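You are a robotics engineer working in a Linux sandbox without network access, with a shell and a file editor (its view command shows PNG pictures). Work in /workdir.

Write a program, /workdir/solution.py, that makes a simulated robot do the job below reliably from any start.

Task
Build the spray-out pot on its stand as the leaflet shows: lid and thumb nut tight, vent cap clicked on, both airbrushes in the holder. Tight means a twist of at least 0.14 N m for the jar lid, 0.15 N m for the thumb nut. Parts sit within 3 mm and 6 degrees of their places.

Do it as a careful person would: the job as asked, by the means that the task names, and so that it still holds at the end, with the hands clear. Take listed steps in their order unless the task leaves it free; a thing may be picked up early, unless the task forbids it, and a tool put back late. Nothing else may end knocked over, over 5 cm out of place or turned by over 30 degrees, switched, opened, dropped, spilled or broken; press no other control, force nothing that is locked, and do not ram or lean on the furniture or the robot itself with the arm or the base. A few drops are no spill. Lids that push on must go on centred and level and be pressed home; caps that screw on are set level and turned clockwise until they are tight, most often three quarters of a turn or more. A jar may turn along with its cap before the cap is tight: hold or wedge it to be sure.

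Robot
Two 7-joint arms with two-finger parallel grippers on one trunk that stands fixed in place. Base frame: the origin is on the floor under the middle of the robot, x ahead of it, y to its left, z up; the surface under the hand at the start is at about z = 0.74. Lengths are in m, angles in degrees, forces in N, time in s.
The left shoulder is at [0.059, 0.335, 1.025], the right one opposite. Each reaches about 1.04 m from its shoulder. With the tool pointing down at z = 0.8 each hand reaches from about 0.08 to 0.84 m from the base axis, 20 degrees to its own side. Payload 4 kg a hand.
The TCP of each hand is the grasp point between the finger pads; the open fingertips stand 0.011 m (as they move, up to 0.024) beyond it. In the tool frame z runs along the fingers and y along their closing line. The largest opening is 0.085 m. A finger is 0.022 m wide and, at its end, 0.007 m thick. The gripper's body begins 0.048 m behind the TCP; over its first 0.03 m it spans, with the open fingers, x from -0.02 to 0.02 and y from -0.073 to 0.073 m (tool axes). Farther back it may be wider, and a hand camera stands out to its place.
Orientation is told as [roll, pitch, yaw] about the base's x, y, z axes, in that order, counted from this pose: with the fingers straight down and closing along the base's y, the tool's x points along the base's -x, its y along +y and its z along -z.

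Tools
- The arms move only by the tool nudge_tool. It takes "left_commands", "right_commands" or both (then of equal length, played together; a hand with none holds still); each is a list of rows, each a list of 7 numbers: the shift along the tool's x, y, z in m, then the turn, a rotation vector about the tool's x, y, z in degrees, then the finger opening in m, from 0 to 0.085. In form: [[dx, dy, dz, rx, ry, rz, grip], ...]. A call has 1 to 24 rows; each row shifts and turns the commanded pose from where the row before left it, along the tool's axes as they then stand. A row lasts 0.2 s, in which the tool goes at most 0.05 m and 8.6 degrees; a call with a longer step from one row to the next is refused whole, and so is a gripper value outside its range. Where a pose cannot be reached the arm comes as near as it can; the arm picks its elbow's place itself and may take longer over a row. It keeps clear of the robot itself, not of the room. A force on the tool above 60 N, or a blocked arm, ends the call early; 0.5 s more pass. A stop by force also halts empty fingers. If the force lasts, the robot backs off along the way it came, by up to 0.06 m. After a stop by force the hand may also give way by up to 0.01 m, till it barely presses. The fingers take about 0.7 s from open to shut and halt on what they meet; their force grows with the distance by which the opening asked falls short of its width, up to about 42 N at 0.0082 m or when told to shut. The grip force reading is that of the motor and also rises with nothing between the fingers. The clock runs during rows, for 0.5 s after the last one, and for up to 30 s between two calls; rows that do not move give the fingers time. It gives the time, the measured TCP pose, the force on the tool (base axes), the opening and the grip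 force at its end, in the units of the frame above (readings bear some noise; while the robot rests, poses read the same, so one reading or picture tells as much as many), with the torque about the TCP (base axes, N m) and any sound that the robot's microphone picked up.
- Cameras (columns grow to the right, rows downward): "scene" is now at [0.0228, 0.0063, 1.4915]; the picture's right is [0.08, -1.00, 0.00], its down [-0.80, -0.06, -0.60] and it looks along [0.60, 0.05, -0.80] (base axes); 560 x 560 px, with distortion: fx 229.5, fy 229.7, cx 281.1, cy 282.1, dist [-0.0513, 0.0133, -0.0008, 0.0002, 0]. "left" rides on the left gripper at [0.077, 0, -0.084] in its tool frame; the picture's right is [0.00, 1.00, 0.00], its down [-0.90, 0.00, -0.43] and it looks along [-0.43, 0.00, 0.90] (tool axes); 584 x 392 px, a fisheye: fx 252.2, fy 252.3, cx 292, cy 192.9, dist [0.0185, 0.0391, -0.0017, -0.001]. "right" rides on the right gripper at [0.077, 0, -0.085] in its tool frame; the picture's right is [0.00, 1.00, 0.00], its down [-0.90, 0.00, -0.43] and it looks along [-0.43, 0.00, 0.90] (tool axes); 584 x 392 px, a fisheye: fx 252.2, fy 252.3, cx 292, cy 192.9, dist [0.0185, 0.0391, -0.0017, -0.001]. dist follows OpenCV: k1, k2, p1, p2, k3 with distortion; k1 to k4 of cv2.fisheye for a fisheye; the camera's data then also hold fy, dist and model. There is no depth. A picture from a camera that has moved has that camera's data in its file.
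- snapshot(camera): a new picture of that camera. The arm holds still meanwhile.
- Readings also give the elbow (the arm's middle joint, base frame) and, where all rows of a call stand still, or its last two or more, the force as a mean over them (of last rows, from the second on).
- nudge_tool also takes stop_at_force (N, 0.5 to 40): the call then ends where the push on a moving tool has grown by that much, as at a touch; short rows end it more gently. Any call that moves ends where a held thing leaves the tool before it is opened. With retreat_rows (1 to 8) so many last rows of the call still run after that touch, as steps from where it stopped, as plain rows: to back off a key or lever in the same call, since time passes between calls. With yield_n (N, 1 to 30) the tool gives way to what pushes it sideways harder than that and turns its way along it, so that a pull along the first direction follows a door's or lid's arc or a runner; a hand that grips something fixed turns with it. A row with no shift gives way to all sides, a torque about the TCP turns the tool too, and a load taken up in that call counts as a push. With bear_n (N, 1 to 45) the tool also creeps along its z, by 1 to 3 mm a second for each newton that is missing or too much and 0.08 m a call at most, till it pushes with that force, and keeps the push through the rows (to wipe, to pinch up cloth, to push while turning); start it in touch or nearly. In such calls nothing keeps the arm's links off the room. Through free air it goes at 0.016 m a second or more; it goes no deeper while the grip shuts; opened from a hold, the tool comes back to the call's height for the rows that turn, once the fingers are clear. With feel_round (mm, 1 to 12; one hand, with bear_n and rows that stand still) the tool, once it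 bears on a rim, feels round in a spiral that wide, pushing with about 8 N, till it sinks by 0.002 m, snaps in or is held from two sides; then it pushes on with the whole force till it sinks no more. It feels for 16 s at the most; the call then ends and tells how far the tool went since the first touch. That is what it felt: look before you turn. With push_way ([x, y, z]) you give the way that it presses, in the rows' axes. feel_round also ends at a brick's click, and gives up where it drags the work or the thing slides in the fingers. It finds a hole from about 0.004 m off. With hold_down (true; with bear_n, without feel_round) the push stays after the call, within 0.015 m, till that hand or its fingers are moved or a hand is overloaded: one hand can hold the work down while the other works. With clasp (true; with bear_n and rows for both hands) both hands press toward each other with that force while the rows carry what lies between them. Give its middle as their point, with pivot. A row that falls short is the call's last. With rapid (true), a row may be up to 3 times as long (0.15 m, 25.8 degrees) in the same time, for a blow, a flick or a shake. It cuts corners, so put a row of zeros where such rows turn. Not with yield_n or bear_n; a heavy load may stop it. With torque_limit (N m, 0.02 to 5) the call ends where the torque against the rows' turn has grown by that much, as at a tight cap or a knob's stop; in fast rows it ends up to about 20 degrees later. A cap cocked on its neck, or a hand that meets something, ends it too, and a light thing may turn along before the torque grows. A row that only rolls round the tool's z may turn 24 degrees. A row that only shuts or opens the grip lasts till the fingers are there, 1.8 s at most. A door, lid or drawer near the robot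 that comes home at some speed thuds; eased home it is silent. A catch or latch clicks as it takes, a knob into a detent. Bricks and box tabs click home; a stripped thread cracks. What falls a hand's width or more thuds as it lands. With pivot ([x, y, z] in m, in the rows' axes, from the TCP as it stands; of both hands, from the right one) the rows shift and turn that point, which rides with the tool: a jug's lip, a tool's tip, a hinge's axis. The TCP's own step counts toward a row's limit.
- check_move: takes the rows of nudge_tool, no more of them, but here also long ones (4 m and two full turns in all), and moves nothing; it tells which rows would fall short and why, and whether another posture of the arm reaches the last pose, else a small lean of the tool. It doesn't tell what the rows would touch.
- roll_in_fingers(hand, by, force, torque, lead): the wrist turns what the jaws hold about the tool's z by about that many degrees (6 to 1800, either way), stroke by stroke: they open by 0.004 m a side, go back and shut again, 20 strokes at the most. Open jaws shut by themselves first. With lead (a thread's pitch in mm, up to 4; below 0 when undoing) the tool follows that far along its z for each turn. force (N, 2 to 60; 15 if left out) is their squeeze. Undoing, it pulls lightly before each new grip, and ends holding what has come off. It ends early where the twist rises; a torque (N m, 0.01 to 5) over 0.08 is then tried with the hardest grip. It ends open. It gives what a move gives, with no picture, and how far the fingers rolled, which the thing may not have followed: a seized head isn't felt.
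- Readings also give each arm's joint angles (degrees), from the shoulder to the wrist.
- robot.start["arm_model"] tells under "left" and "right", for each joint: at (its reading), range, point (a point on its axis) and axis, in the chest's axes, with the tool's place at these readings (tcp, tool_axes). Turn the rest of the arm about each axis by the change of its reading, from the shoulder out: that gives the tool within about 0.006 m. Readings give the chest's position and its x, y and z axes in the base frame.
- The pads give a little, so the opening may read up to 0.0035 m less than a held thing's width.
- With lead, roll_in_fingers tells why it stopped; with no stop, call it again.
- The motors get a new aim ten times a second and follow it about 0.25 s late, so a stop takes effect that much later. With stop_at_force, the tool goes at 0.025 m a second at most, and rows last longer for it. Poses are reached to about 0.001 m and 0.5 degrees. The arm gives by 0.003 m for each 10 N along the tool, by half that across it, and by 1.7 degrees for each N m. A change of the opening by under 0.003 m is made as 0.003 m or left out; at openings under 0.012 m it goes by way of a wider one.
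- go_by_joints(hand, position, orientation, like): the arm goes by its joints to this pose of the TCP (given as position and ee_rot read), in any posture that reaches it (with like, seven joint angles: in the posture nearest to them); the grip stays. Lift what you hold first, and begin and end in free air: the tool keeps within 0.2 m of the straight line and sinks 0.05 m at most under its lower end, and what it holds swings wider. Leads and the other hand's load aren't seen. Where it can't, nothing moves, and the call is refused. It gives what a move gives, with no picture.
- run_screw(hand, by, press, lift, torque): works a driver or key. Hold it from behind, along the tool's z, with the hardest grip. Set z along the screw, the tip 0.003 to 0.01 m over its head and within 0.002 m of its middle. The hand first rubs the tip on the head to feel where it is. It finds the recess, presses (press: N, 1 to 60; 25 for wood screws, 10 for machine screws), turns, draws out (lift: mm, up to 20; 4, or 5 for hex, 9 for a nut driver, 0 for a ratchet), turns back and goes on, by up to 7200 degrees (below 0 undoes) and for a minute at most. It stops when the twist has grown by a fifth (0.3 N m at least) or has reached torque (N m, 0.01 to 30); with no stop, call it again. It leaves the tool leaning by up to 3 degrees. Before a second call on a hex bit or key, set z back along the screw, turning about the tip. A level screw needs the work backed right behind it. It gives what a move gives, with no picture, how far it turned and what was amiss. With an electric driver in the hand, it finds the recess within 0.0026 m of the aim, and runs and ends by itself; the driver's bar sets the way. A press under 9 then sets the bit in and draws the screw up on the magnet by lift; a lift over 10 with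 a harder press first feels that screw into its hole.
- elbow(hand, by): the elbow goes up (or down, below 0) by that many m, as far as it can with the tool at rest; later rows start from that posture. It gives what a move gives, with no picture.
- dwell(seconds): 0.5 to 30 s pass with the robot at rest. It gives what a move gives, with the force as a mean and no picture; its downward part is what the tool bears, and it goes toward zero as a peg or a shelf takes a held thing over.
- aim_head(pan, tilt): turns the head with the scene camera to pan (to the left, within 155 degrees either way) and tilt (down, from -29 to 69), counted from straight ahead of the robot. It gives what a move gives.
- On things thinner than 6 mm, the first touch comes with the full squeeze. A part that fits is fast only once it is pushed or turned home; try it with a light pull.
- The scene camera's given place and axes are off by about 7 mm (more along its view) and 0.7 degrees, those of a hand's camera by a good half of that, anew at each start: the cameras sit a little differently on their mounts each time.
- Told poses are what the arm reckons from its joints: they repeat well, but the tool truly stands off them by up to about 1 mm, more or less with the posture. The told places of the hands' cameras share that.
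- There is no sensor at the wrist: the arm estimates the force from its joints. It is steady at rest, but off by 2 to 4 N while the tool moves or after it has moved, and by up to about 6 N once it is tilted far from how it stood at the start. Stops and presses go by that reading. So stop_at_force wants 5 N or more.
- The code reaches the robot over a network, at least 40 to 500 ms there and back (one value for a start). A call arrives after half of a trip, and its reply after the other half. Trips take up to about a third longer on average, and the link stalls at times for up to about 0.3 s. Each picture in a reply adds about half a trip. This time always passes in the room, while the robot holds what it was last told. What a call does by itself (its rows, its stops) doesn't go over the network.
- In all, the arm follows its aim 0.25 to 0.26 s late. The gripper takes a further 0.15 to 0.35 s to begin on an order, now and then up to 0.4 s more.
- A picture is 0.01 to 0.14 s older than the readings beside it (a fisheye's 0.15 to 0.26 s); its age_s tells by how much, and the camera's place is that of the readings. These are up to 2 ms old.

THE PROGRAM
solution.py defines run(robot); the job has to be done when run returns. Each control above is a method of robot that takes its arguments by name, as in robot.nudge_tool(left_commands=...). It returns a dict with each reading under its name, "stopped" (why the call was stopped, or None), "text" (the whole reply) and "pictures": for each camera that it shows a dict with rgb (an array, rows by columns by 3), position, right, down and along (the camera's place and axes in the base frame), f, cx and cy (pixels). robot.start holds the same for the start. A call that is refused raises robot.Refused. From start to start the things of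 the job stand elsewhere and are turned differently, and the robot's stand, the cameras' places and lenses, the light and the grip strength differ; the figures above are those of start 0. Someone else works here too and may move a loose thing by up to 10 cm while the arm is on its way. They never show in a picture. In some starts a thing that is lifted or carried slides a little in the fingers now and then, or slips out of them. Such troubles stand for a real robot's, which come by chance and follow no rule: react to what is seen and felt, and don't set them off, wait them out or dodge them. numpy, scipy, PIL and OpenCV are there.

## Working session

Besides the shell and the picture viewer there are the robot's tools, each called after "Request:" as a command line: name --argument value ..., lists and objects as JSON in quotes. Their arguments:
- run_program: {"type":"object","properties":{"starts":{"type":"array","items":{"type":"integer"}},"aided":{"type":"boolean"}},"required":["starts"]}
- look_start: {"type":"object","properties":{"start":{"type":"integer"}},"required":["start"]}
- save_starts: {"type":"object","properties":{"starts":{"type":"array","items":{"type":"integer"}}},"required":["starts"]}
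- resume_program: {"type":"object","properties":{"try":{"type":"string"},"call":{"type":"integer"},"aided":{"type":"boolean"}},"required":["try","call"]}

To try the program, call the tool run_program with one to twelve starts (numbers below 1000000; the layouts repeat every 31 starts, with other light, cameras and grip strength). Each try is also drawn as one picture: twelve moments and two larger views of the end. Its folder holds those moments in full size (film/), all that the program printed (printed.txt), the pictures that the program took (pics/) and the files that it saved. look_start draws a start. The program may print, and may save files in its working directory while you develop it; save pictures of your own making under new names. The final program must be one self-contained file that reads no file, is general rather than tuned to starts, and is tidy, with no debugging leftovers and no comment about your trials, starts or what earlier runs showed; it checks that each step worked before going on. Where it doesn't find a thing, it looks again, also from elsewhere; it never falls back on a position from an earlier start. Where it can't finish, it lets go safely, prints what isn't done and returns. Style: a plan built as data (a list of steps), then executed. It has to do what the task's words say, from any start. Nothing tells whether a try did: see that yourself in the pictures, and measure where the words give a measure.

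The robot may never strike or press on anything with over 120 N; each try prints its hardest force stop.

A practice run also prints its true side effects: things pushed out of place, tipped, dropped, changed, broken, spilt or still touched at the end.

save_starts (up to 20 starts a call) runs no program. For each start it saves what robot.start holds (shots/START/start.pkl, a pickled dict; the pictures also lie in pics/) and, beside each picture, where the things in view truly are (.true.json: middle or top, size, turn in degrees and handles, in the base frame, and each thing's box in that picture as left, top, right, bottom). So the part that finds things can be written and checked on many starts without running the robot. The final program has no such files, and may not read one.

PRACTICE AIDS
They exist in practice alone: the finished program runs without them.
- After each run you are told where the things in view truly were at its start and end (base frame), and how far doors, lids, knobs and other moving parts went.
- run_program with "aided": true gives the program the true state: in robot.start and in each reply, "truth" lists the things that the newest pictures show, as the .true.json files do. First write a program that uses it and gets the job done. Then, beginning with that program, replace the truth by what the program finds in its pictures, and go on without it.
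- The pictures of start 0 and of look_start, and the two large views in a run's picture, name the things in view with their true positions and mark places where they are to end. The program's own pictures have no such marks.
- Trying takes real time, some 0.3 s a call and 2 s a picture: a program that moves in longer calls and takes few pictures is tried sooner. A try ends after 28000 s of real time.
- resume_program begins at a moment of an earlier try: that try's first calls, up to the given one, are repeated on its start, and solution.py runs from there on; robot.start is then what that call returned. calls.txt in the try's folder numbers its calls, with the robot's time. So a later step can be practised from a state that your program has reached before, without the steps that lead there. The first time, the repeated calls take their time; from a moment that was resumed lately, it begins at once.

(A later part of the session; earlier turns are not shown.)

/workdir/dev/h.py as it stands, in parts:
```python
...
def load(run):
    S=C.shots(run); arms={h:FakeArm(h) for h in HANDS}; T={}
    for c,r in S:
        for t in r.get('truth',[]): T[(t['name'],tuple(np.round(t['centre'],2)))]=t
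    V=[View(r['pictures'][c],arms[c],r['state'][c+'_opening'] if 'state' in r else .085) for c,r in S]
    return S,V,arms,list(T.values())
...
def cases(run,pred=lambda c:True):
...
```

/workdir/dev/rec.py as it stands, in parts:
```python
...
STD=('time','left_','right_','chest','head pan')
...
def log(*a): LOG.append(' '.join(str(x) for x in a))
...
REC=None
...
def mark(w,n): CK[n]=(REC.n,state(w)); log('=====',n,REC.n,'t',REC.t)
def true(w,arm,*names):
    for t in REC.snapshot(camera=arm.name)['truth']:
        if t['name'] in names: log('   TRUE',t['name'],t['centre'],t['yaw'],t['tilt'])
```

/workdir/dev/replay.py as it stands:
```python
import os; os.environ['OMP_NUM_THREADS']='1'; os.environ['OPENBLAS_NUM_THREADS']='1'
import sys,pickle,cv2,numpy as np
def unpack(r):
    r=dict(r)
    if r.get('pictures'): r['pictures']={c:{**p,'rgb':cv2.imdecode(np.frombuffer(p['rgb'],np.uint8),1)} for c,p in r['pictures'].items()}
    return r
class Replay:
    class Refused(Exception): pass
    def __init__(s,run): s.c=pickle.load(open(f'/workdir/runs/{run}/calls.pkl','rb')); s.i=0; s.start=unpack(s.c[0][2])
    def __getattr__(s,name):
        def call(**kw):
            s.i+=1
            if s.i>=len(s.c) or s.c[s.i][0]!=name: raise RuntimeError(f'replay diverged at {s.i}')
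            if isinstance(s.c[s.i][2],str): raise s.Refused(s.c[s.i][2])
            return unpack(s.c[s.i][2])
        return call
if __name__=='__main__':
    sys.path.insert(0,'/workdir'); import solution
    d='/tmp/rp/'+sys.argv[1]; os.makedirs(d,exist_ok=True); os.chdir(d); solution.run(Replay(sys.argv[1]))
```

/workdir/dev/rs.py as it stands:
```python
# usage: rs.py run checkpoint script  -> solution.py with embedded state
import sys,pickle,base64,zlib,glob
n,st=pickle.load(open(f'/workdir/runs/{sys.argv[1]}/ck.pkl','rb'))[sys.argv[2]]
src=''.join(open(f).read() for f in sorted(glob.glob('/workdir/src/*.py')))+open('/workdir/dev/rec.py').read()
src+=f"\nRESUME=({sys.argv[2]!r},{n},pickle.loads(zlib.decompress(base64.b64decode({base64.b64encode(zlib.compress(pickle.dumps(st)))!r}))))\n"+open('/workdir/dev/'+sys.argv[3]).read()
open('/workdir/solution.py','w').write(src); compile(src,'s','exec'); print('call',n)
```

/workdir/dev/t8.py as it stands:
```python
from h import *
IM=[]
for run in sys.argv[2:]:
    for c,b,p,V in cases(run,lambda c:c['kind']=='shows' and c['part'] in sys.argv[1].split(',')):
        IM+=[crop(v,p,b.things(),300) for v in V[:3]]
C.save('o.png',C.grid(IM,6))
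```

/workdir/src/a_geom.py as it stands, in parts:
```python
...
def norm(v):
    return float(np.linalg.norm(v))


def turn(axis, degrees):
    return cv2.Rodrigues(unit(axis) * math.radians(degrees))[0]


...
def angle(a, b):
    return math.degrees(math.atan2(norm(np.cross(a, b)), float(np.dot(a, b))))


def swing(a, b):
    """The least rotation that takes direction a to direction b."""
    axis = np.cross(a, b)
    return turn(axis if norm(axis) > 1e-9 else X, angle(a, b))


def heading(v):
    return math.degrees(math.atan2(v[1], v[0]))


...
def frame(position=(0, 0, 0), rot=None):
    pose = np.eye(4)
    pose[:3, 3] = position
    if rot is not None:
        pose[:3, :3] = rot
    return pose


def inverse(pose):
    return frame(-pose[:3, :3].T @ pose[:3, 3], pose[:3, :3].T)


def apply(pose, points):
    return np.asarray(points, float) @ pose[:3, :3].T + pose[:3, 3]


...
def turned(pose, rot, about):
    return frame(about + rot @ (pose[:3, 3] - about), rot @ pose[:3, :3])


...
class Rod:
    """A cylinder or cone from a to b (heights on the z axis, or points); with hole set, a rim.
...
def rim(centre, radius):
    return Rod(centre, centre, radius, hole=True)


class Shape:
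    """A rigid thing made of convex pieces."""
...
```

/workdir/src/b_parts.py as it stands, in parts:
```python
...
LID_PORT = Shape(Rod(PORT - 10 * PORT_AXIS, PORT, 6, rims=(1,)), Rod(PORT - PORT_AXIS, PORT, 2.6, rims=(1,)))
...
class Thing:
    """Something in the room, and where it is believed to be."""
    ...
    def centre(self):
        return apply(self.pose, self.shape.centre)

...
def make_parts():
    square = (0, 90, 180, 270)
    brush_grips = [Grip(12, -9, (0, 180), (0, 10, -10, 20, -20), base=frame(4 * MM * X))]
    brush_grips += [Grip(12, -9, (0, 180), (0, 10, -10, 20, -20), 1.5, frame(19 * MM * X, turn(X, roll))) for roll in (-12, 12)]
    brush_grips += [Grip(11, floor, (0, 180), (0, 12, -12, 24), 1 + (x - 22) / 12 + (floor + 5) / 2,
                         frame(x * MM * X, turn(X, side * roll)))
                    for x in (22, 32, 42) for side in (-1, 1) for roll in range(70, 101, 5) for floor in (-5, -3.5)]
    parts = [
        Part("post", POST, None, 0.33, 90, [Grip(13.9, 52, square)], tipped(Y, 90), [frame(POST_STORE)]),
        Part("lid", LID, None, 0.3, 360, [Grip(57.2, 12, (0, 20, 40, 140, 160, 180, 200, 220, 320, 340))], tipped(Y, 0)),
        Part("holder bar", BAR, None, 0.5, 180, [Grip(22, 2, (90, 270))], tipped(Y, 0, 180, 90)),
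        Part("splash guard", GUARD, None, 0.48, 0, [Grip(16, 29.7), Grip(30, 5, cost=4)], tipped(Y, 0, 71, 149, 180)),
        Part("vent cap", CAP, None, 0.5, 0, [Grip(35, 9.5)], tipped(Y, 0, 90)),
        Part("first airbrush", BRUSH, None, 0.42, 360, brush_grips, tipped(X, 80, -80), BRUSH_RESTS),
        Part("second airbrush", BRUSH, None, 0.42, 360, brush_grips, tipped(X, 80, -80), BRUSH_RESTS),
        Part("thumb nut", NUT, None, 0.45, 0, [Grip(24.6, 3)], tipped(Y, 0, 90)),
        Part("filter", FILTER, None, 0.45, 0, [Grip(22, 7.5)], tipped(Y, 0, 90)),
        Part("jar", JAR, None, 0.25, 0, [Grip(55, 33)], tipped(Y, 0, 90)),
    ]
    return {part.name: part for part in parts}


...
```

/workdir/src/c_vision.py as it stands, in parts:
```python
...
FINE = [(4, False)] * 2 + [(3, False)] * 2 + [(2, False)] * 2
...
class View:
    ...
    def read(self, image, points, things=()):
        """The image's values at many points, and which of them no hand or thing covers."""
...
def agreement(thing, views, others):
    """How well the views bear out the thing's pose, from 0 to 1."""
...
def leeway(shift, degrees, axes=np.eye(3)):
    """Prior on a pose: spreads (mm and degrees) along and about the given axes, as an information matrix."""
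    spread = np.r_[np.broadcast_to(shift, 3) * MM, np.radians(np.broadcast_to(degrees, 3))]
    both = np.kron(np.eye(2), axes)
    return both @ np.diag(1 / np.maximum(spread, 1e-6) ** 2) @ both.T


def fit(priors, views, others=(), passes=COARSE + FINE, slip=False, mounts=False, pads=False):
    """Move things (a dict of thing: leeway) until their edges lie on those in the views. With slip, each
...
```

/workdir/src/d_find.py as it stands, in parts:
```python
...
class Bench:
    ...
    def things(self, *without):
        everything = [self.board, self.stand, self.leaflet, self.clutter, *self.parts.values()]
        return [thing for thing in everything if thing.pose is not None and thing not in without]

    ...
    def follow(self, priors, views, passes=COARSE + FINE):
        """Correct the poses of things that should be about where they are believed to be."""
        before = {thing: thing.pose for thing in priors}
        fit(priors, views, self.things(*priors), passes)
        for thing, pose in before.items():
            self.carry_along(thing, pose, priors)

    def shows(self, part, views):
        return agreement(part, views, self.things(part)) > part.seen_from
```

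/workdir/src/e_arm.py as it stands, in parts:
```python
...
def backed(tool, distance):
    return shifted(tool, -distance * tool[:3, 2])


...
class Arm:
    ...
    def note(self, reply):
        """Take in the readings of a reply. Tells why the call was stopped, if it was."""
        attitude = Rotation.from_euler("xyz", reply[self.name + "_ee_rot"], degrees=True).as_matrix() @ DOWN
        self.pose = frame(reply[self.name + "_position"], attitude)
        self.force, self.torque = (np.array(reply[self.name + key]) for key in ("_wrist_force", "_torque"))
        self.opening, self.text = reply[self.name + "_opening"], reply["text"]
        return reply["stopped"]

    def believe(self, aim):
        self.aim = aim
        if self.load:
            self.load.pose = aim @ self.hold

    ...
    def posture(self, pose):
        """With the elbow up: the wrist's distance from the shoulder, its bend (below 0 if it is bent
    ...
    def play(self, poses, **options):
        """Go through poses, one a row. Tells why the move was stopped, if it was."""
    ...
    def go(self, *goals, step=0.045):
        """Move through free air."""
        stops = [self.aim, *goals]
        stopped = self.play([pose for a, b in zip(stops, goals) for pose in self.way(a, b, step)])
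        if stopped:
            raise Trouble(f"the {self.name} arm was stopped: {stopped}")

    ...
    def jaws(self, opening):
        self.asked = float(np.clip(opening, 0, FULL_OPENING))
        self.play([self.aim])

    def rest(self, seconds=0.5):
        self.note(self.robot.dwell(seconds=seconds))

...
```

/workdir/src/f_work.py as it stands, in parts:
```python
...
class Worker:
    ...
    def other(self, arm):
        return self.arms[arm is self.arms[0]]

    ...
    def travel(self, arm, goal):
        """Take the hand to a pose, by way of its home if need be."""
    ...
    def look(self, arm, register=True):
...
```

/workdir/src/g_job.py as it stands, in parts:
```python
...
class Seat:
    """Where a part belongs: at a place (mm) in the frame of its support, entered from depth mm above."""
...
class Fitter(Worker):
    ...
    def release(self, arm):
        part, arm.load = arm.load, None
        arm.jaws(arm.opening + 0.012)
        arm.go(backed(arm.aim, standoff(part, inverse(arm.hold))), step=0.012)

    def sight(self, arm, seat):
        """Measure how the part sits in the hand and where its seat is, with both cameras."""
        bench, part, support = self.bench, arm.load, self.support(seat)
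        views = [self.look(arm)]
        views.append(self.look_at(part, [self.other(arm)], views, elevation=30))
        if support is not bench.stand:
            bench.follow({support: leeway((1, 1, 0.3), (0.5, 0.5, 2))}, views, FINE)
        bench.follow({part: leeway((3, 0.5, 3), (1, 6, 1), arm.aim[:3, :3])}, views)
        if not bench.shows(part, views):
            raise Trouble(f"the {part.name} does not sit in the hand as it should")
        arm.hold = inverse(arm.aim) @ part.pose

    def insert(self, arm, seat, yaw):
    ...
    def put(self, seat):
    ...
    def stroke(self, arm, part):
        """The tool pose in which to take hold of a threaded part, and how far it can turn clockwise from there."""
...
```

View /workdir/pics/o.png

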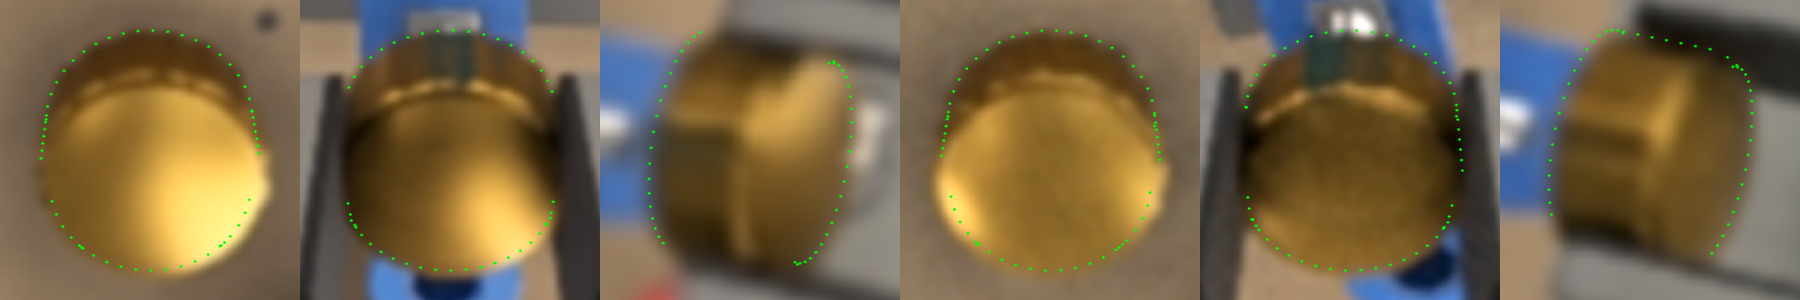

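```bash
cd /workdir/dev && cat > t11.py <<'EOF'
from h import *
def tune(name,make,x0,runs,steps=(.6,.3)):
    CS=[(b,p,p.pose,V) for run in runs for c,b,p,V in cases(run,lambda c:c['kind']=='shows' and c['part']==name)]
    def score(x,show=False):
        sh=make(*x); r=[]
        for b,p,pose,V in CS:
            t=Thing(name,sh,turned(pose,swing(pose[:3,2],Z),apply(pose,sh.centre)) if angle(pose[:3,2],Z)<8 else pose); o=b.things(p)
            fit({t:leeway((2,2,.7),(.3,.3,2))},V,o,FINE); r.append(agreement(t,V,o))
        if show: print(np.round(r,2))
        return np.mean(r)
    x=np.array(x0,float); s=score(x,True)
    for st in steps:
        for it in range(3):
            ch=False
            for i in range(len(x)):
                for d in (st,-st):
                    y=x.copy(); y[i]+=d; q=score(y)
                    if q>s+.001: x,s,ch=y,q,True; break
            if not ch: break
    print(name,x,s); score(x,True)
if __name__=='__main__':
  R=['010_start7','010_start13']
  tune('thumb nut',lambda r,h,c,d:Shape(Rod(0,h-abs(c)-.01,r,colour='brass',rims=(0,)),Rod(h-abs(c)-.01,h,r,r-d,'brass',rims=(1,),soft=True)),[12.3,14.5,1.5,.8],R)
  tune('thumb nut',lambda r,h,c,d:Shape(Rod(0,h-abs(c)-.01,r,colour='brass',rims=(0,)),Rod(h-abs(c)-.01,h,r,r-d,'brass',rims=(1,))),[12.3,14.5,1.5,.8],R)
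  tune('lid',lambda r,h,c,d,r2,h2,r3:Shape(Rod(0,h-abs(c)-.01,r,colour='black',rims=(0,)),Rod(h-abs(c)-.01,h,r,r-d,'black',rims=(1,),soft=True),Rod(h,h2,r2,rims=(1,)),rim(h2,r3),*LID_PORT.pieces),[28.6,26.5,1.5,1.1,13.6,31.8,11.7],R)
EOF
time python3 t11.py; python3 t8.py "lid" 010_start7
```

```text
[0.7  0.5  0.71 0.48]
thumb nut [12.3 12.4  0.9 -0.4] 0.6664820560431446
[0.74 0.58 0.76 0.59]
[0.67 0.44 0.71 0.47]
thumb nut [12.3 13.3  1.5  0.5] 0.636231668472573
[0.72 0.53 0.74 0.55]
[0.6  0.6  0.64 0.5  0.45 0.45]
lid [28.9 26.5  1.8  0.8 14.2 31.2 11.7] 0.5832969901850672
[0.69 0.61 0.7  0.54 0.46 0.5 ]
real	0m11.315s
user	0m11.143s
sys	0m0.096s
```

View /workdir/pics/o.png

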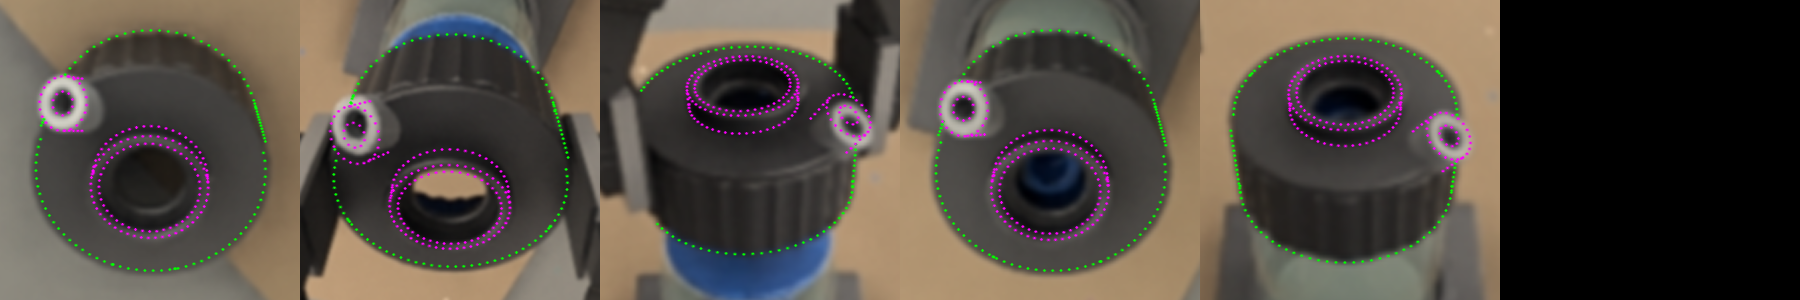

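```bash
cd /workdir/dev && python3 - <<'EOF'
from t11 import *
import json
for t in json.load(open(glob.glob('/workdir/shots/3/pics/*scene.true.json')[0])):
    print(t['name'],t.get('size'),t['centre'][2],t.get('tilt'))
R=['010_start7','010_start13']
tune('thumb nut',lambda r:Shape(Rod(0,13.8,r,colour='brass',soft=True)),[12.3],R,(.3,.15))
tune('lid',lambda r,h,r2,h2,r3:Shape(Rod(0,h,r,colour='black',soft=True),Rod(h,h2,r2,rims=(1,)),rim(h2,r3),*LID_PORT.pieces),[28.6,26,13.6,31.8,11.7],R)
EOF
```

```text
Traceback (most recent call last):
  File "<stdin>", line 4, in <module>
TypeError: string indices must be integers, not 'str'
```

```bash
cd /workdir/dev && cat ../summ.py | head -20; python3 - <<'EOF'
from t11 import *
sys.path.insert(0,'..'); os.chdir('..'); from summ import things
for t in things(3): print(t['name'],t.get('size'),t['centre'][2],t.get('tilt'))
R=['010_start7','010_start13']
tune('thumb nut',lambda r:Shape(Rod(0,13.8,r,colour='brass',soft=True)),[12.3],R,(.3,.15))
tune('lid',lambda r,h,r2,h2,r3:Shape(Rod(0,h,r,colour='black',soft=True),Rod(h,h2,r2,rims=(1,)),rim(h2,r3),*LID_PORT.pieces),[28.6,26,13.6,31.8,11.7],R)
EOF
```

```text
import pickle, json, numpy as np
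def things(s):
    seen={}
    for c in ['scene','left','right']:
        for t in json.load(open(f'shots/{s}/pics/000_{c}.true.json'))['things']:
            seen[(t['name'],tuple(t['centre']))]=t
    return list(seen.values())
if __name__=='__main__':
  for n in ['pot stand','jar','splash guard','vent filter','square post','holder bar','red-handled airbrush','jar lid','vent cap','thumb nut','pot leaflet']:
    print('==',n)
    for s in range(34):
        T=things(s)
        st=([t['centre'] for t in T if t['name']=='pot stand']+[[0,0,0]])[0]
        o=np.array([st[0],st[1],0]) if n!='pot stand' else 0
        print(s,'; '.join(f"{np.round(np.array(t['centre'])-o,3).tolist()} y{t['yaw']:.0f} t{t['tilt']}" for t in T if t['name']==n),end=' | ')
    print()
  print(set(t['name'] for s in range(34) for t in things(s)))
  print(set((t['name'],tuple(t['size'])) for s in range(34) for t in things(s)))
jar [0.055, 0.055, 0.068] 0.78 0
splash guard [0.049, 0.049, 0.038] 0.765 0
vent filter [0.022, 0.021, 0.016] 0.754 0
square post [0.014, 0.014, 0.108] 0.8 0
holder bar [0.103, 0.023, 0.016] 0.754 0
red-handled airbrush [0.024, 0.144, 0.066] 0.78 6
red-handled airbrush [0.024, 0.144, 0.066] 0.749 82
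jar lid [0.058, 0.063, 0.035] 0.763 0
vent cap [0.036, 0.036, 0.02] 0.756 0
thumb nut [0.026, 0.026, 0.015] 0.753 0
pot stand [0.22, 0.09, 0.038] 0.765 0
pot board [0.62, 0.28, 0.022] 0.751 0
pad box [0.07, 0.042, 0.028] 0.754 0
ink [0.03, 0.029, 0.074] 0.777 0
[0.72 0.48 0.74 0.49]
thumb nut [12.15] 0.61590497488059
[0.71 0.52 0.73 0.51]
[0.67 0.63 0.67 0.5  0.46 0.49]
lid [28.6 26.3 14.2 31.8 11.7] 0.5851935324848458
[0.69 0.64 0.7  0.5  0.48 0.51]
```

```bash
cd /workdir && python3 - <<'EOF'
import re
s=open('src/b_parts.py').read()
s=re.sub(r'NUT = Shape\(.*\n','NUT = Shape(Rod(0, 14, 12.2, colour="brass", soft=True))\n',s)
s=re.sub(r'LID = Shape\(.*\n.*\n','LID = Shape(Rod(0, 26.3, 28.6, colour="black", soft=True), Rod(26.3, 31.8, 14.1, rims=(1,)), rim(31.8, 11.7),\n            *LID_PORT.pieces)\n',s)
s=s.replace('NUT, None, 0.45','NUT, None, 0.36').replace('JAR, None, 0.25','JAR, None, 0.2')
open('src/b_parts.py','w').write(s)
s=open('src/g_job.py').read()
s=s.replace("leeway((3, 0.5, 3), (1, 6, 1), arm.aim[:3, :3])}, views)","leeway((.5, 0.3, .5), (.3, .5, .3), arm.aim[:3, :3])}, views, FINE)")
open('src/g_job.py','w').write(s)
EOF
cat > dev/x3.py <<'EOF'
@experiment
def run(w):
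    nut=w.bench.parts['thumb nut']; seat=Seat('thumb nut','post',(0,0,101),7,True)
    w.put(seat); arm=min(w.arms,key=lambda a:norm(a.aim[:2,3]-nut.centre[:2])); eye=w.other(arm)
    N=('thumb nut','square post','holder bar','pot stand')
    true(w,eye,*N); mark(w,'set')
    for k in range(4):
        deg,pose=w.stroke(arm,nut); log('STROKE',deg); deg=min(deg,240)
        arm.go(pose); arm.jaws(0); arm.load=nut; arm.hold=inverse(arm.aim)@nut.pose
        mark(w,f's{k}')
        step=60
        for j in range(int(deg//step)):
            n=12; st=arm.play([arm.aim@frame(Z*.001*step/360*i/n,turn(Z,step*i/n)) for i in range(1,n+1)],torque_limit=.3)
            if st: break
        arm.rest(); a=arm.torque[2]; arm.load=None; arm.jaws(.035); arm.rest(); log('TWIST',a-arm.torque[2])
        true(w,eye,*N)
EOF
python3 dev/rs.py 010_start7 "thumb nut" x3.py
```

```text
call 161
```

Request:
resume_program --try "010_start7" --call 161 --aided true

```text
start 7: the program ran to its end; ended at 412 s after 67 calls; force stops 0; side effects: none; picture: runs/015_start7/film.png
truly, at the start (base frame, m): jar middle [0.763, 0.38, 0.778], turned 152.0 degrees; splash guard middle [0.489, 0.401, 0.765], turned -38.0 degrees; vent filter middle [0.462, 0.054, 0.752], turned 114.0 degrees; square post middle [0.708, -0.15, 0.8], turned -90.0 degrees; holder bar middle [0.717, -0.022, 0.754], turned 70.0 degrees; red-handled airbrush middle [0.452, -0.102, 0.751], turned 39.0 degrees; red-handled airbrush middle [0.542, -0.243, 0.75], turned 35.0 degrees; jar lid middle [0.583, 0.401, 0.763], turned 92.0 degrees; vent cap middle [0.691, 0.282, 0.756], turned 60.0 degrees; thumb nut middle [0.679, -0.11, 0.753], turned 113.0 degrees; pot stand middle [0.563, 0.1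, 0.765], turned -90.0 degrees; pot board middle [0.608, 0.1, 0.751], turned -90.0 degrees; ink middle [0.488, -0.395, 0.777], turned -90.0 degrees; fixative middle [0.558, -0.43, 0.777], turned -90.0 degrees; pot leaflet middle [0.872, 0.049, 0.873], turned -89.0 degrees; thinner middle [0.493, -0.465, 0.777], turned -90.0 degrees
truly, at the end (base frame, m): jar middle [0.563, 0.163, 0.792], turned 94.0 degrees; splash guard middle [0.563, 0.163, 0.819], turned -69.0 degrees; vent filter middle [0.462, 0.053, 0.752], turned 113.0 degrees; square post middle [0.563, 0.042, 0.812], turned -88.0 degrees; holder bar middle [0.563, 0.042, 0.851], turned 90.0 degrees; red-handled airbrush middle [0.452, -0.102, 0.751], turned 39.0 degrees; red-handled airbrush middle [0.543, -0.243, 0.75], turned 35.0 degrees; jar lid middle [0.565, 0.161, 0.838], turned 57.0 degrees; vent cap middle [0.691, 0.282, 0.756], turned 60.0 degrees; thumb nut middle [0.563, 0.042, 0.866], turned 9.0 degrees; pot stand middle [0.563, 0.1, 0.765], turned -90.0 degrees; pot board middle [0.608, 0.1, 0.751], turned -90.0 degrees; pot leaflet middle [0.872, 0.049, 0.873], turned -89.0 degrees; pad box middle [0.523, 0.605, 0.754], turned -2.0 degrees
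```

```bash
cd /workdir && cat runs/015_start7/log.txt | cut -c1-230 | tail -n +12
```

```text
  #172 t288.6 nudge r n1  [0.5628, 0.0439, 0.9024] [0.0, -0.1, -88.6] F [-0.8, 0.3, 1.8] T [-0.25, 0.0, 0.04] op 0.0248 39.9 
  #174 snap right
  #175 t294.0 nudge l n16  [0.5047, 0.197, 0.937] [49.8, -0.2, -165.7] F [-1.1, 1.8, -0.7] T [-0.35, 0.0, 0.22] op 0.07 0.0 
  #177 snap left
SHOWS thumb nut True [0.56, 0.37] [563.4  43.4 875.3] tilt 0.1 yaw 1.4 err [-0.6  0.4 -0.7] true tilt 0 yaw 113.0
HOLD change [-0.   0.   0.2] [0.  0.2 0. ] support [561.9  41.6 757.3] tilt 0.5 yaw 1.3 stand [562.2 100.2 745.9] tilt 0.0 yaw -0.3
  #178 t296.1 nudge r n1  [0.5622, 0.0426, 0.8957] [-0.1, -0.1, -88.6] F [0.2, -1.5, -0.7] T [0.08, 0.12, -0.15] op 0.0248 39.2 
  #179 t297.9 nudge r n8 {'stop_at_force': 6} [0.5614, 0.0425, 0.8877] [-0.1, -0.1, -88.6] F [-0.1, 0.2, 3.2] T [-0.22, 0.18, -0.13] op 0.0248 39.6 stopped in row 6 (right hand): TOUCH
  #180 t315.1 nudge r n5 {'bear_n': 10, 'feel_round': 3} [0.5624, 0.0399, 0.8856] [0.4, 0.6, -89.5] F [-0.7, 4.2, 7.7] T [-0.17, -0.04, 0.1] op 0.0244 39.8 the right tool went since the first touch: [0.0006, -0.0026, -0.002]
  #181 t316.9 nudge r n1  [0.5622, 0.0398, 0.8857] [0.4, 0.6, -89.5] F [-0.8, 1.7, 1.8] T [-0.32, -0.03, 0.08] op 0.0364 0.1 
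  #182 t318.1 nudge r n3  [0.5624, 0.0374, 0.9095] [0.0, 0.1, -89.0] F [-0.7, -1.7, 2.5] T [-0.01, -0.11, 0.05] op 0.0364 0.0 
  #184 snap right
  #186 snap left
SHOWS thumb nut True [0.63, 0.49] [562.6  42.3 860.2] tilt 2.7 yaw -0.9 err [-0.7  0.3 -0.8] true tilt 0 yaw 114.0
  #187 snap left
   TRUE square post [0.563, 0.042, 0.812] -90.0 0
   TRUE holder bar [0.563, 0.042, 0.851] 91.0 0
   TRUE thumb nut [0.563, 0.042, 0.868] 114.0 0
   TRUE pot stand [0.563, 0.1, 0.765] -90.0 0
===== set 187 t 320.5
STROKE 310
  #188 t324.3 nudge r n12  [0.5629, 0.0419, 0.8878] [0.1, 0.0, 9.3] F [-0.9, 1.2, 0.6] T [-0.33, -0.09, -0.04] op 0.0364 0.0 
  #189 t325.7 nudge r n1  [0.5618, 0.0418, 0.8877] [0.1, 0.0, 8.9] F [-0.9, -0.1, 0.9] T [0.04, 0.06, -0.22] op 0.0244 39.6 
===== s0 189 t 325.7
  #190 t328.7 nudge r n12 {'torque_limit': 0.3} [0.5618, 0.0419, 0.8875] [-0.1, 0.0, -50.6] F [0.1, 0.2, -0.1] T [-0.22, 0.24, 0.12] op 0.0244 40.2 
  #191 t331.7 nudge r n12 {'torque_limit': 0.3} [0.562, 0.0419, 0.8873] [-0.1, -0.1, -110.8] F [0.5, 1.4, 1.1] T [-0.21, 0.26, 0.03] op 0.0239 39.4 
  #192 t335.1 nudge r n12 {'torque_limit': 0.3} [0.5621, 0.0423, 0.8873] [0.2, -0.1, -170.7] F [1.8, -2.8, 1.5] T [0.12, 0.34, 0.08] op 0.0239 40.0 
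  #193 t338.1 nudge r n12 {'torque_limit': 0.3} [0.5621, 0.0422, 0.8873] [0.3, 0.2, 129.4] F [-0.6, 0.1, 1.7] T [-0.05, -0.05, -0.08] op 0.0239 39.8 
  #195 t340.4 nudge r n1  [0.5622, 0.0423, 0.8877] [0.2, 0.2, 129.4] F [-1.8, 0.5, 1.0] T [-0.14, -0.18, 0.03] op 0.0351 0.0 
TWIST -0.09000000000000001
  #197 snap left
   TRUE square post [0.563, 0.042, 0.812] -93.0 0
   TRUE holder bar [0.563, 0.042, 0.851] 87.0 0
   TRUE thumb nut [0.563, 0.042, 0.868] -120.0 0
   TRUE pot stand [0.563, 0.1, 0.765] -90.0 0
STROKE 310
  #198 t347.1 nudge r n24  [0.5619, 0.0425, 0.8875] [0.2, 0.1, -31.7] F [-0.2, 1.0, 2.4] T [-0.41, -0.12, 0.07] op 0.0351 0.0 
  #199 t348.7 nudge r n5  [0.5621, 0.0418, 0.887] [0.0, -0.3, 9.3] F [-1.0, 2.6, 2.0] T [-0.59, 0.13, 0.0] op 0.0351 0.1 
  #200 t349.9 nudge r n1  [0.562, 0.0419, 0.8872] [0.0, -0.3, 9.2] F [-0.9, 2.7, 2.3] T [-0.58, 0.16, -0.01] op 0.0256 40.1 
===== s1 200 t 349.9
  #201 t353.1 nudge r n12 {'torque_limit': 0.3} [0.5619, 0.0422, 0.8869] [-0.2, -0.2, -50.2] F [-1.2, -1.9, 1.2] T [-0.09, -0.1, -0.01] op 0.0256 39.6 
  #202 t356.7 nudge r n12 {'torque_limit': 0.3} [0.5616, 0.042, 0.8871] [0.1, 0.0, -110.7] F [0.3, 0.0, 1.4] T [-0.14, 0.52, 0.2] op 0.0256 39.2 
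  #203 t359.7 nudge r n12 {'torque_limit': 0.3} [0.5626, 0.0421, 0.8871] [0.1, 0.1, -170.8] F [0.7, -1.0, 1.3] T [0.01, 0.29, 0.0] op 0.0256 39.8 
  #204 t363.4 nudge r n12 {'torque_limit': 0.3} [0.5622, 0.042, 0.8873] [0.1, 0.1, 129.6] F [0.7, -1.8, -0.8] T [-0.13, 0.33, -0.13] op 0.0256 39.7 
  #206 t366.5 nudge r n1  [0.5623, 0.0423, 0.8873] [0.1, 0.1, 129.6] F [0.7, 0.2, -0.7] T [-0.27, 0.19, 0.05] op 0.0356 0.1 
TWIST -0.19
  #208 snap left
   TRUE square post [0.563, 0.042, 0.812] -90.0 0
   TRUE holder bar [0.563, 0.042, 0.851] 88.0 0
   TRUE thumb nut [0.563, 0.042, 0.867] 4.0 0
   TRUE pot stand [0.563, 0.1, 0.765] -90.0 0
STROKE 310
  #209 t373.3 nudge r n24  [0.5626, 0.0417, 0.8878] [0.0, -0.4, -32.0] F [-0.3, 0.7, 0.2] T [-0.23, -0.2, 0.11] op 0.0356 0.1 
  #210 t375.0 nudge r n5  [0.5616, 0.0417, 0.8862] [0.1, 0.0, 9.2] F [-1.1, -1.8, 1.6] T [0.06, -0.11, 0.01] op 0.0356 0.0 
  #211 t376.2 nudge r n1  [0.5622, 0.0419, 0.8877] [0.0, -0.1, 9.1] F [0.9, -0.3, 2.2] T [-0.12, -0.07, 0.15] op 0.026 40.0 
===== s2 211 t 376.2
  #212 t379.2 nudge r n12 {'torque_limit': 0.3} [0.562, 0.0418, 0.8875] [0.0, -0.2, -50.5] F [-0.2, 0.7, 3.4] T [-0.27, 0.12, 0.02] op 0.026 39.8 
  #213 t382.2 nudge r n12 {'torque_limit': 0.3} [0.5623, 0.0418, 0.8873] [-0.2, -0.1, -111.0] F [-0.9, -1.1, 0.7] T [-0.01, 0.0, -0.16] op 0.026 39.9 
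  #214 t385.5 nudge r n12 {'torque_limit': 0.3} [0.5622, 0.0417, 0.8872] [-0.1, -0.1, -151.6] F [-0.7, 0.4, 1.8] T [-0.3, 0.06, 0.1] op 0.026 39.8 stopped in row 9 (right hand): the torque grew by the amount asked
  #216 t387.8 nudge r n1  [0.5621, 0.0417, 0.8872] [-0.1, -0.1, -151.6] F [-0.6, 0.5, 1.8] T [-0.28, 0.08, 0.1] op 0.0349 0.1 
TWIST 0.0
  #218 snap left
   TRUE square post [0.563, 0.042, 0.812] -91.0 0
   TRUE holder bar [0.563, 0.042, 0.851] 88.0 0
   TRUE thumb nut [0.563, 0.042, 0.867] -157.0 0
   TRUE pot stand [0.563, 0.1, 0.765] -90.0 0
STROKE 310
  #219 t393.9 nudge r n20  [0.5619, 0.0416, 0.8871] [0.2, 0.0, 8.4] F [-1.0, -0.2, -0.4] T [-0.24, -0.16, 0.03] op 0.0349 0.1 
  #220 t395.2 nudge r n1  [0.5618, 0.0417, 0.8875] [0.2, 0.0, 8.3] F [-1.0, -0.2, 0.0] T [-0.25, -0.16, 0.03] op 0.0252 40.0 
===== s3 220 t 395.2
  #221 t398.2 nudge r n12 {'torque_limit': 0.3} [0.5618, 0.0418, 0.8872] [0.0, 0.1, -51.4] F [0.7, 0.1, 2.1] T [-0.11, 0.19, 0.02] op 0.0248 40.3 
  #222 t401.2 nudge r n12 {'torque_limit': 0.3} [0.5619, 0.0419, 0.887] [-0.2, -0.1, -111.6] F [-0.5, 0.3, 1.1] T [0.12, 0.03, 0.04] op 0.0248 39.9 
  #223 t404.9 nudge r n12 {'torque_limit': 0.3} [0.5619, 0.0417, 0.8873] [-0.1, -0.2, -171.6] F [-0.4, -0.6, 1.5] T [0.05, 0.17, -0.2] op 0.0248 40.0 
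  #224 t407.4 nudge r n12 {'torque_limit': 0.3} [0.562, 0.0417, 0.8872] [0.0, -0.2, 167.6] F [-0.9, -0.4, -0.2] T [-0.19, -0.06, -0.08] op 0.0248 39.5 stopped in row 6 (right hand): the torque grew by the amount asked
  #226 t410.5 nudge r n1  [0.5623, 0.0419, 0.8864] [0.0, -0.2, 167.6] F [-0.9, 0.9, 0.9] T [-0.18, 0.06, -0.07] op 0.0351 0.1 
TWIST -0.009999999999999995
  #228 snap left
   TRUE square post [0.563, 0.042, 0.812] -88.0 0
   TRUE holder bar [0.563, 0.042, 0.851] 90.0 0
   TRUE thumb nut [0.563, 0.042, 0.866] 9.0 0
   TRUE pot stand [0.563, 0.1, 0.765] -90.0 0
```

```bash
cd /workdir && cat > dev/x4.py <<'EOF'
@experiment
def run(w):
    nut=w.bench.parts['thumb nut']; eye,arm=w.arms
    N=('thumb nut','square post','holder bar','pot stand')
    deg,pose=w.stroke(arm,nut); arm.go(pose@frame(rot=turn(Z,120)))
    for k in range(6):
        r=REC.roll_in_fingers(hand='right',by=540,force=25,torque=.25,lead=1.0); arm.note(r); arm.believe(arm.pose)
        true(w,eye,*N)
EOF
python3 dev/rs.py 015_start7 set x4.py
```

```text
call 187
```

Request:
resume_program --try "015_start7" --call 187 --aided true

```text
start 7: the program ran to its end; ended at 534 s after 13 calls; force stops 0; side effects: none; picture: runs/016_start7/film.png
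truly, at the start (base frame, m): jar middle [0.763, 0.38, 0.778], turned 152.0 degrees; splash guard middle [0.489, 0.401, 0.765], turned -38.0 degrees; vent filter middle [0.462, 0.054, 0.752], turned 114.0 degrees; square post middle [0.708, -0.15, 0.8], turned -90.0 degrees; holder bar middle [0.717, -0.022, 0.754], turned 70.0 degrees; red-handled airbrush middle [0.452, -0.102, 0.751], turned 39.0 degrees; red-handled airbrush middle [0.542, -0.243, 0.75], turned 35.0 degrees; jar lid middle [0.583, 0.401, 0.763], turned 92.0 degrees; vent cap middle [0.691, 0.282, 0.756], turned 60.0 degrees; thumb nut middle [0.679, -0.11, 0.753], turned 113.0 degrees; pot stand middle [0.563, 0.1, 0.765], turned -90.0 degrees; pot board middle [0.608, 0.1, 0.751], turned -90.0 degrees; ink middle [0.488, -0.395, 0.777], turned -90.0 degrees; fixative middle [0.558, -0.43, 0.777], turned -90.0 degrees; pot leaflet middle [0.872, 0.049, 0.873], turned -89.0 degrees; thinner middle [0.493, -0.465, 0.777], turned -90.0 degrees
truly, at the end (base frame, m): jar middle [0.563, 0.162, 0.792], turned 94.0 degrees; splash guard middle [0.563, 0.163, 0.819], turned -69.0 degrees; vent filter middle [0.461, 0.053, 0.752], turned 113.0 degrees; square post middle [0.562, 0.042, 0.812], turned -92.0 degrees; holder bar middle [0.562, 0.042, 0.851], turned 87.0 degrees; red-handled airbrush middle [0.452, -0.102, 0.751], turned 39.0 degrees; red-handled airbrush middle [0.542, -0.243, 0.75], turned 35.0 degrees; jar lid middle [0.565, 0.161, 0.838], turned 57.0 degrees; vent cap middle [0.691, 0.282, 0.756], turned 60.0 degrees; thumb nut middle [0.562, 0.042, 0.862], turned 107.0 degrees; pot stand middle [0.563, 0.1, 0.765], turned -90.0 degrees; pot board middle [0.608, 0.1, 0.751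], turned -90.0 degrees; pot leaflet middle [0.872, 0.049, 0.873], turned -89.0 degrees; pad box middle [0.523, 0.605, 0.754], turned -2.0 degrees
```

```bash
cd /workdir && cat runs/016_start7/log.txt | cut -c1-530 | grep -v snap
```

```text
  #188 t322.2 nudge r n3  [0.5629, 0.0423, 0.8871] [0.3, 0.1, -110.9] F [-1.1, 1.4, 0.3] T [-0.49, -0.06, 0.15] op 0.0364 0.1 
  #189 t359.0 roll_ r n0 {'by': 540, 'force': 25, 'torque': 0.25, 'lead': 1.0} [0.5604, 0.0416, 0.8853] [0.2, 0.2, 69.4] F [0.1, 0.7, 0.2] T [-0.16, 0.09, 0.05] op 0.0388 0.1 fingers rolled: 540.0 | strokes: 4
   TRUE square post [0.563, 0.042, 0.812] -91.0 0
   TRUE holder bar [0.563, 0.042, 0.851] 90.0 0
   TRUE thumb nut [0.563, 0.042, 0.867] -65.0 0
   TRUE pot stand [0.563, 0.1, 0.765] -90.0 0
  #191 t405.4 roll_ r n0 {'by': 540, 'force': 25, 'torque': 0.25, 'lead': 1.0} [0.5609, 0.0421, 0.8839] [0.7, -0.2, 69.0] F [0.4, -0.8, -0.1] T [0.05, 0.34, 0.1] op 0.0388 0.1 fingers rolled: 540.0 | strokes: 4
   TRUE square post [0.563, 0.042, 0.812] -92.0 0
   TRUE holder bar [0.563, 0.042, 0.851] 88.0 0
   TRUE thumb nut [0.563, 0.042, 0.865] 117.0 0
   TRUE pot stand [0.563, 0.1, 0.765] -90.0 0
  #193 t452.1 roll_ r n0 {'by': 540, 'force': 25, 'torque': 0.25, 'lead': 1.0} [0.5618, 0.0417, 0.8826] [0.1, -0.5, 68.8] F [-1.1, 0.0, 1.1] T [-0.19, 0.02, -0.07] op 0.0388 0.0 fingers rolled: 540.0 | strokes: 4
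   TRUE square post [0.562, 0.042, 0.812] -92.0 0
   TRUE holder bar [0.562, 0.042, 0.851] 87.0 0
   TRUE thumb nut [0.562, 0.042, 0.864] -60.0 0
   TRUE pot stand [0.563, 0.1, 0.765] -90.0 0
  #195 t499.2 roll_ r n0 {'by': 540, 'force': 25, 'torque': 0.25, 'lead': 1.0} [0.5607, 0.0418, 0.8806] [-0.7, -0.8, 68.9] F [-0.2, -0.3, 0.7] T [-0.28, 0.1, 0.07] op 0.0392 0.2 fingers rolled: 540.0 | strokes: 4
   TRUE square post [0.563, 0.042, 0.812] -92.0 0
   TRUE holder bar [0.562, 0.042, 0.851] 88.0 0
   TRUE thumb nut [0.563, 0.042, 0.862] 128.0 0
   TRUE pot stand [0.563, 0.1, 0.765] -90.0 0
  #197 t521.8 roll_ r n0 {'by': 540, 'force': 25, 'torque': 0.25, 'lead': 1.0} [0.5605, 0.0417, 0.8802] [-0.2, 1.0, -134.5] F [-0.6, 0.7, 0.4] T [-0.32, 0.14, -0.04] op 0.0372 0.0 fingers rolled: 12.0 | strokes: 2 | stopped: the twist at the wrist rose to the torque asked for
   TRUE square post [0.562, 0.042, 0.812] -91.0 0
   TRUE holder bar [0.562, 0.042, 0.851] 88.0 0
   TRUE thumb nut [0.562, 0.042, 0.862] 114.0 0
   TRUE pot stand [0.563, 0.1, 0.765] -90.0 0
  #199 t534.0 roll_ r n0 {'by': 540, 'force': 25, 'torque': 0.25, 'lead': 1.0} [0.5609, 0.0415, 0.8802] [-0.4, 1.0, -142.1] F [0.0, -0.9, 1.5] T [-0.05, 0.12, -0.12] op 0.0364 0.1 fingers rolled: 2.0 | strokes: 2 | stopped: the twist at the wrist rose to the torque asked for
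   TRUE square post [0.562, 0.042, 0.812] -92.0 0
   TRUE holder bar [0.562, 0.042, 0.851] 87.0 0
   TRUE thumb nut [0.562, 0.042, 0.862] 107.0 0
   TRUE pot stand [0.563, 0.1, 0.765] -90.0 0
```

```bash
cd /workdir && cat > dev/x5.py <<'EOF'
@experiment
def run(w):
    b=w.bench; lid=b.parts['lid']; arm,holder=w.arms
    N=('jar','jar lid','pot stand')
    for k in range(5):
        deg,pose=w.stroke(arm,lid); log('STROKE',deg,arm.posture(pose))
        arm.jaws(.072)
        if k==0:
            w.travel(arm,backed(pose,.04)); v=w.look(arm); b.follow({lid:leeway((2,2,.3),(.3,.3,3))},[v]); b.shows(lid,[v]); deg,pose=w.stroke(arm,lid)
        arm.go(pose); arm.load=lid; arm.hold=inverse(arm.aim)@lid.pose
        r=REC.roll_in_fingers(hand=arm.name,by=170,force=25,torque=.3,lead=3.0); arm.note(r); arm.believe(arm.pose); arm.load=None
        log({k:v for k,v in r.items() if not k.startswith(STD) and k not in('text','truth')})
        true(w,holder,*N[:2])
        if 'twist' in r['text']: break
    mark(w,'tight')
    r=REC.roll_in_fingers(hand=arm.name,by=30,force=25,torque=.3,lead=3.0); arm.note(r); arm.believe(arm.pose)
    true(w,holder,*N)
    holder.jaws(.08); holder.go(backed(holder.aim,.05)); arm.jaws(.072)
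    V=[w.look(arm),w.look(holder)]; b.follow({lid:leeway(2,(2,2,5))},V); b.shows(lid,V)
    deg,pose=w.stroke(arm,lid); need=heading(lid.pose[:3,0])%360; log('need',need,deg)
    arm.go(pose); arm.jaws(0); arm.load=lid; arm.hold=inverse(arm.aim)@lid.pose
    arm.go(arm.aim@frame(rot=turn(Z,min(need,deg)))); w.release(arm); true(w,holder,*N)
    mark(w,'filter')
    w.put(Seat('filter','lid',(0,0,26),6)); true(w,arm,'vent filter','jar lid')
    mark(w,'cap')
    w.put(Seat('vent cap','lid',(0,0,30),13)); true(w,arm,'vent filter','vent cap','jar lid')
EOF
python3 dev/rs.py 014_start7 held x5.py
```

```text
call 120
```

Request:
resume_program --try "014_start7" --call 120 --aided true

```text
start 7: the program ran to its end; ended at 332 s after 41 calls; force stops 0; side effects: none; picture: runs/017_start7/film.png
truly, at the start (base frame, m): jar middle [0.763, 0.38, 0.778], turned 152.0 degrees; splash guard middle [0.489, 0.401, 0.765], turned -38.0 degrees; vent filter middle [0.462, 0.054, 0.752], turned 114.0 degrees; square post middle [0.708, -0.15, 0.8], turned -90.0 degrees; holder bar middle [0.717, -0.022, 0.754], turned 70.0 degrees; red-handled airbrush middle [0.452, -0.102, 0.751], turned 39.0 degrees; red-handled airbrush middle [0.542, -0.243, 0.75], turned 35.0 degrees; jar lid middle [0.583, 0.401, 0.763], turned 92.0 degrees; vent cap middle [0.691, 0.282, 0.756], turned 60.0 degrees; thumb nut middle [0.679, -0.11, 0.753], turned 113.0 degrees; pot stand middle [0.563, 0.1, 0.765], turned -90.0 degrees; pot board middle [0.608, 0.1, 0.751], turned -90.0 degrees; ink middle [0.488, -0.395, 0.777], turned -90.0 degrees; fixative middle [0.558, -0.43, 0.777], turned -90.0 degrees; pot leaflet middle [0.872, 0.049, 0.873], turned -89.0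 degrees; thinner middle [0.493, -0.465, 0.777], turned -90.0 degrees
truly, at the end (base frame, m): jar middle [0.562, 0.162, 0.792], turned 150.0 degrees; vent filter middle [0.462, 0.054, 0.752], turned 112.0 degrees; square post middle [0.708, -0.15, 0.8], turned -90.0 degrees; holder bar middle [0.717, -0.022, 0.754], turned 70.0 degrees; red-handled airbrush middle [0.452, -0.102, 0.751], turned 39.0 degrees; red-handled airbrush middle [0.542, -0.243, 0.75], turned 35.0 degrees; jar lid middle [0.56, 0.161, 0.833], turned -66.0 degrees; vent cap middle [0.691, 0.282, 0.756], turned 60.0 degrees; thumb nut middle [0.679, -0.11, 0.753], turned 113.0 degrees; pot stand middle [0.563, 0.1, 0.765], turned -90.0 degrees; pot board middle [0.608, 0.1, 0.751], turned -90.0 degrees; ink middle [0.488, -0.395, 0.777], turned -90.0 degrees; thinner middle [0.493, -0.465, 0.777], turned -90.0 degrees; folded white t-shirt middle [0.353, -0.61, 0.771], turned -89.0 degrees; fixative middle [0.558, -0.43, 0.777], turned -90.0 degrees; folded white t-shirt middle [0.363, -0.606, 0.75], turned -91.0 degrees
Traceback (most recent call last):
  File "solution.py", line 1487, in run
    try: body(w); CK['end']=(REC.n,state(w))
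         ~~~~^^^
  File "solution.py", line 1522, in run
    w.put(Seat('filter','lid',(0,0,26),6)); true(w,arm,'vent filter','jar lid')
    ~~~~~^^^^^^^^^^^^^^^^^^^^^^^^^^^^^^^^^
  File "solution.py", line 1364, in put
    self.pick(part, move)
    ~~~~~~~~~^^^^^^^^^^^^
  File "solution.py", line 1237, in pick
    raise Trouble(f"the {part.name} is no longer where it was")
<run_path>.Trouble: the filter is no longer where it was
```

```bash
cd /workdir && cat runs/017_start7/log.txt | cut -c1-330 | grep -v -e snap -e 'nudge . n[0-9]*  '
```

```text
STROKE 300 (0.5483165648594112, 54.43934789863471, 327.02122326096963)
SHOWS lid True [0.46] [563.4 162.  819.5] tilt 0.4 yaw 147.4 err [ 0.6 -0.3 -1.2] true tilt 0 yaw 58.0
  #127 t234.9 roll_ l n0 {'by': 170, 'force': 25, 'torque': 0.3, 'lead': 3.0} [0.5628, 0.1632, 0.8499] [-0.2, 0.2, 137.6] F [-0.1, 0.3, -0.1] T [-0.06, -0.07, 0.25] op 0.0708 0.0 fingers rolled: 170.0 | strokes: 2
{'stopped': None, 'fingers rolled': 170.0, 'strokes': 2, 'pictures': {}}
   TRUE jar [0.563, 0.163, 0.792] 94.0 0
   TRUE jar lid [0.561, 0.164, 0.837] -112.0 0
STROKE 310 (0.5491366760300095, 54.48982554064897, 336.39572443374783)
  #131 t250.5 roll_ l n0 {'by': 170, 'force': 25, 'torque': 0.3, 'lead': 3.0} [0.5631, 0.1631, 0.8486] [0.1, -0.2, 147.3] F [0.4, 1.1, -0.1] T [-0.14, 0.03, 0.17] op 0.0708 0.0 fingers rolled: 170.0 | strokes: 2
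{'stopped': None, 'fingers rolled': 170.0, 'strokes': 2, 'pictures': {}}
   TRUE jar [0.563, 0.163, 0.792] 94.0 0
   TRUE jar lid [0.565, 0.162, 0.835] 77.0 0
STROKE 300 (0.5488563385270037, 54.32687803185442, 326.17158121779335)
  #135 t265.2 roll_ l n0 {'by': 170, 'force': 25, 'torque': 0.3, 'lead': 3.0} [0.5625, 0.1628, 0.8472] [-0.1, -0.2, 137.5] F [-1.5, 0.4, -0.3] T [-0.18, -0.13, 0.08] op 0.0713 0.0 fingers rolled: 170.0 | strokes: 2
{'stopped': None, 'fingers rolled': 170.0, 'strokes': 2, 'pictures': {}}
   TRUE jar [0.563, 0.163, 0.792] 94.0 0
   TRUE jar lid [0.561, 0.163, 0.834] -93.0 0
STROKE 310 (0.5480952287329518, 54.073062901495454, 336.3320826234847)
  #139 t284.3 roll_ l n0 {'by': 170, 'force': 25, 'torque': 0.3, 'lead': 3.0} [0.5625, 0.1631, 0.8474] [-0.3, -0.4, -74.1] F [-0.8, 0.2, -1.8] T [0.13, -0.07, 0.13] op 0.0708 0.0 fingers rolled: 21.0 | strokes: 2 | stopped: the twist at the wrist rose to the torque asked for
{'stopped': 'the twist at the wrist rose to the torque asked for', 'fingers rolled': 21.0, 'strokes': 2, 'pictures': {}}
   TRUE jar [0.562, 0.163, 0.792] 92.0 0
   TRUE jar lid [0.561, 0.164, 0.834] -122.0 0
===== tight 140 t 284.3
  #141 t296.4 roll_ l n0 {'by': 30, 'force': 25, 'torque': 0.3, 'lead': 3.0} [0.5626, 0.1634, 0.8479] [-0.2, -0.3, -79.6] F [-2.3, -0.5, 0.4] T [0.01, -0.33, 0.23] op 0.0704 0.2 fingers rolled: 2.0 | strokes: 2 | stopped: the twist at the wrist rose to the torque asked for
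   TRUE jar [0.562, 0.163, 0.792] 91.0 1
   TRUE jar lid [0.561, 0.164, 0.834] -126.0 1
   TRUE pot stand [0.563, 0.1, 0.765] -90.0 0
SHOWS lid True [0.53, 0.43] [562.4 161.7 815.8] tilt 0.7 yaw -35.5 err [ 0.2 -0.7  0.1] true tilt 0 yaw -126.0
need 324.52439252999835 300
   TRUE jar [0.562, 0.162, 0.792] 150.0 0
   TRUE jar lid [0.56, 0.161, 0.833] -66.0 0
   TRUE pot stand [0.563, 0.1, 0.765] -90.0 0
===== filter 156 t 317.2
CHOOSE filter left cost 3.2 open 0.044 take-tilt 40 give-tilt 12 tool [-2.5 -0.7 33.2] postures [  0.354  36.771 178.79 ] [  0.618  77.769 178.822] 1.4s
SHOWS filter False [0.36] [464.4  53.7 745. ] tilt 28.7 yaw 4.9 err [-1.4 -0.4 -0. ] true tilt 29 yaw 112.0
Traceback (most recent call last):
  File "solution.py", line 1487, in run
    try: body(w); CK['end']=(REC.n,state(w))
         ~~~~^^^
  File "solution.py", line 1522, in run
    w.put(Seat('filter','lid',(0,0,26),6)); true(w,arm,'vent filter','jar lid')
    ~~~~~^^^^^^^^^^^^^^^^^^^^^^^^^^^^^^^^^
  File "solution.py", line 1364, in put
    self.pick(part, move)
    ~~~~~~~~~^^^^^^^^^^^^
  File "solution.py", line 1237, in pick
    raise Trouble(f"the {part.name} is no longer where it was")
<run_path>.Trouble: the filter is no longer where it was
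```

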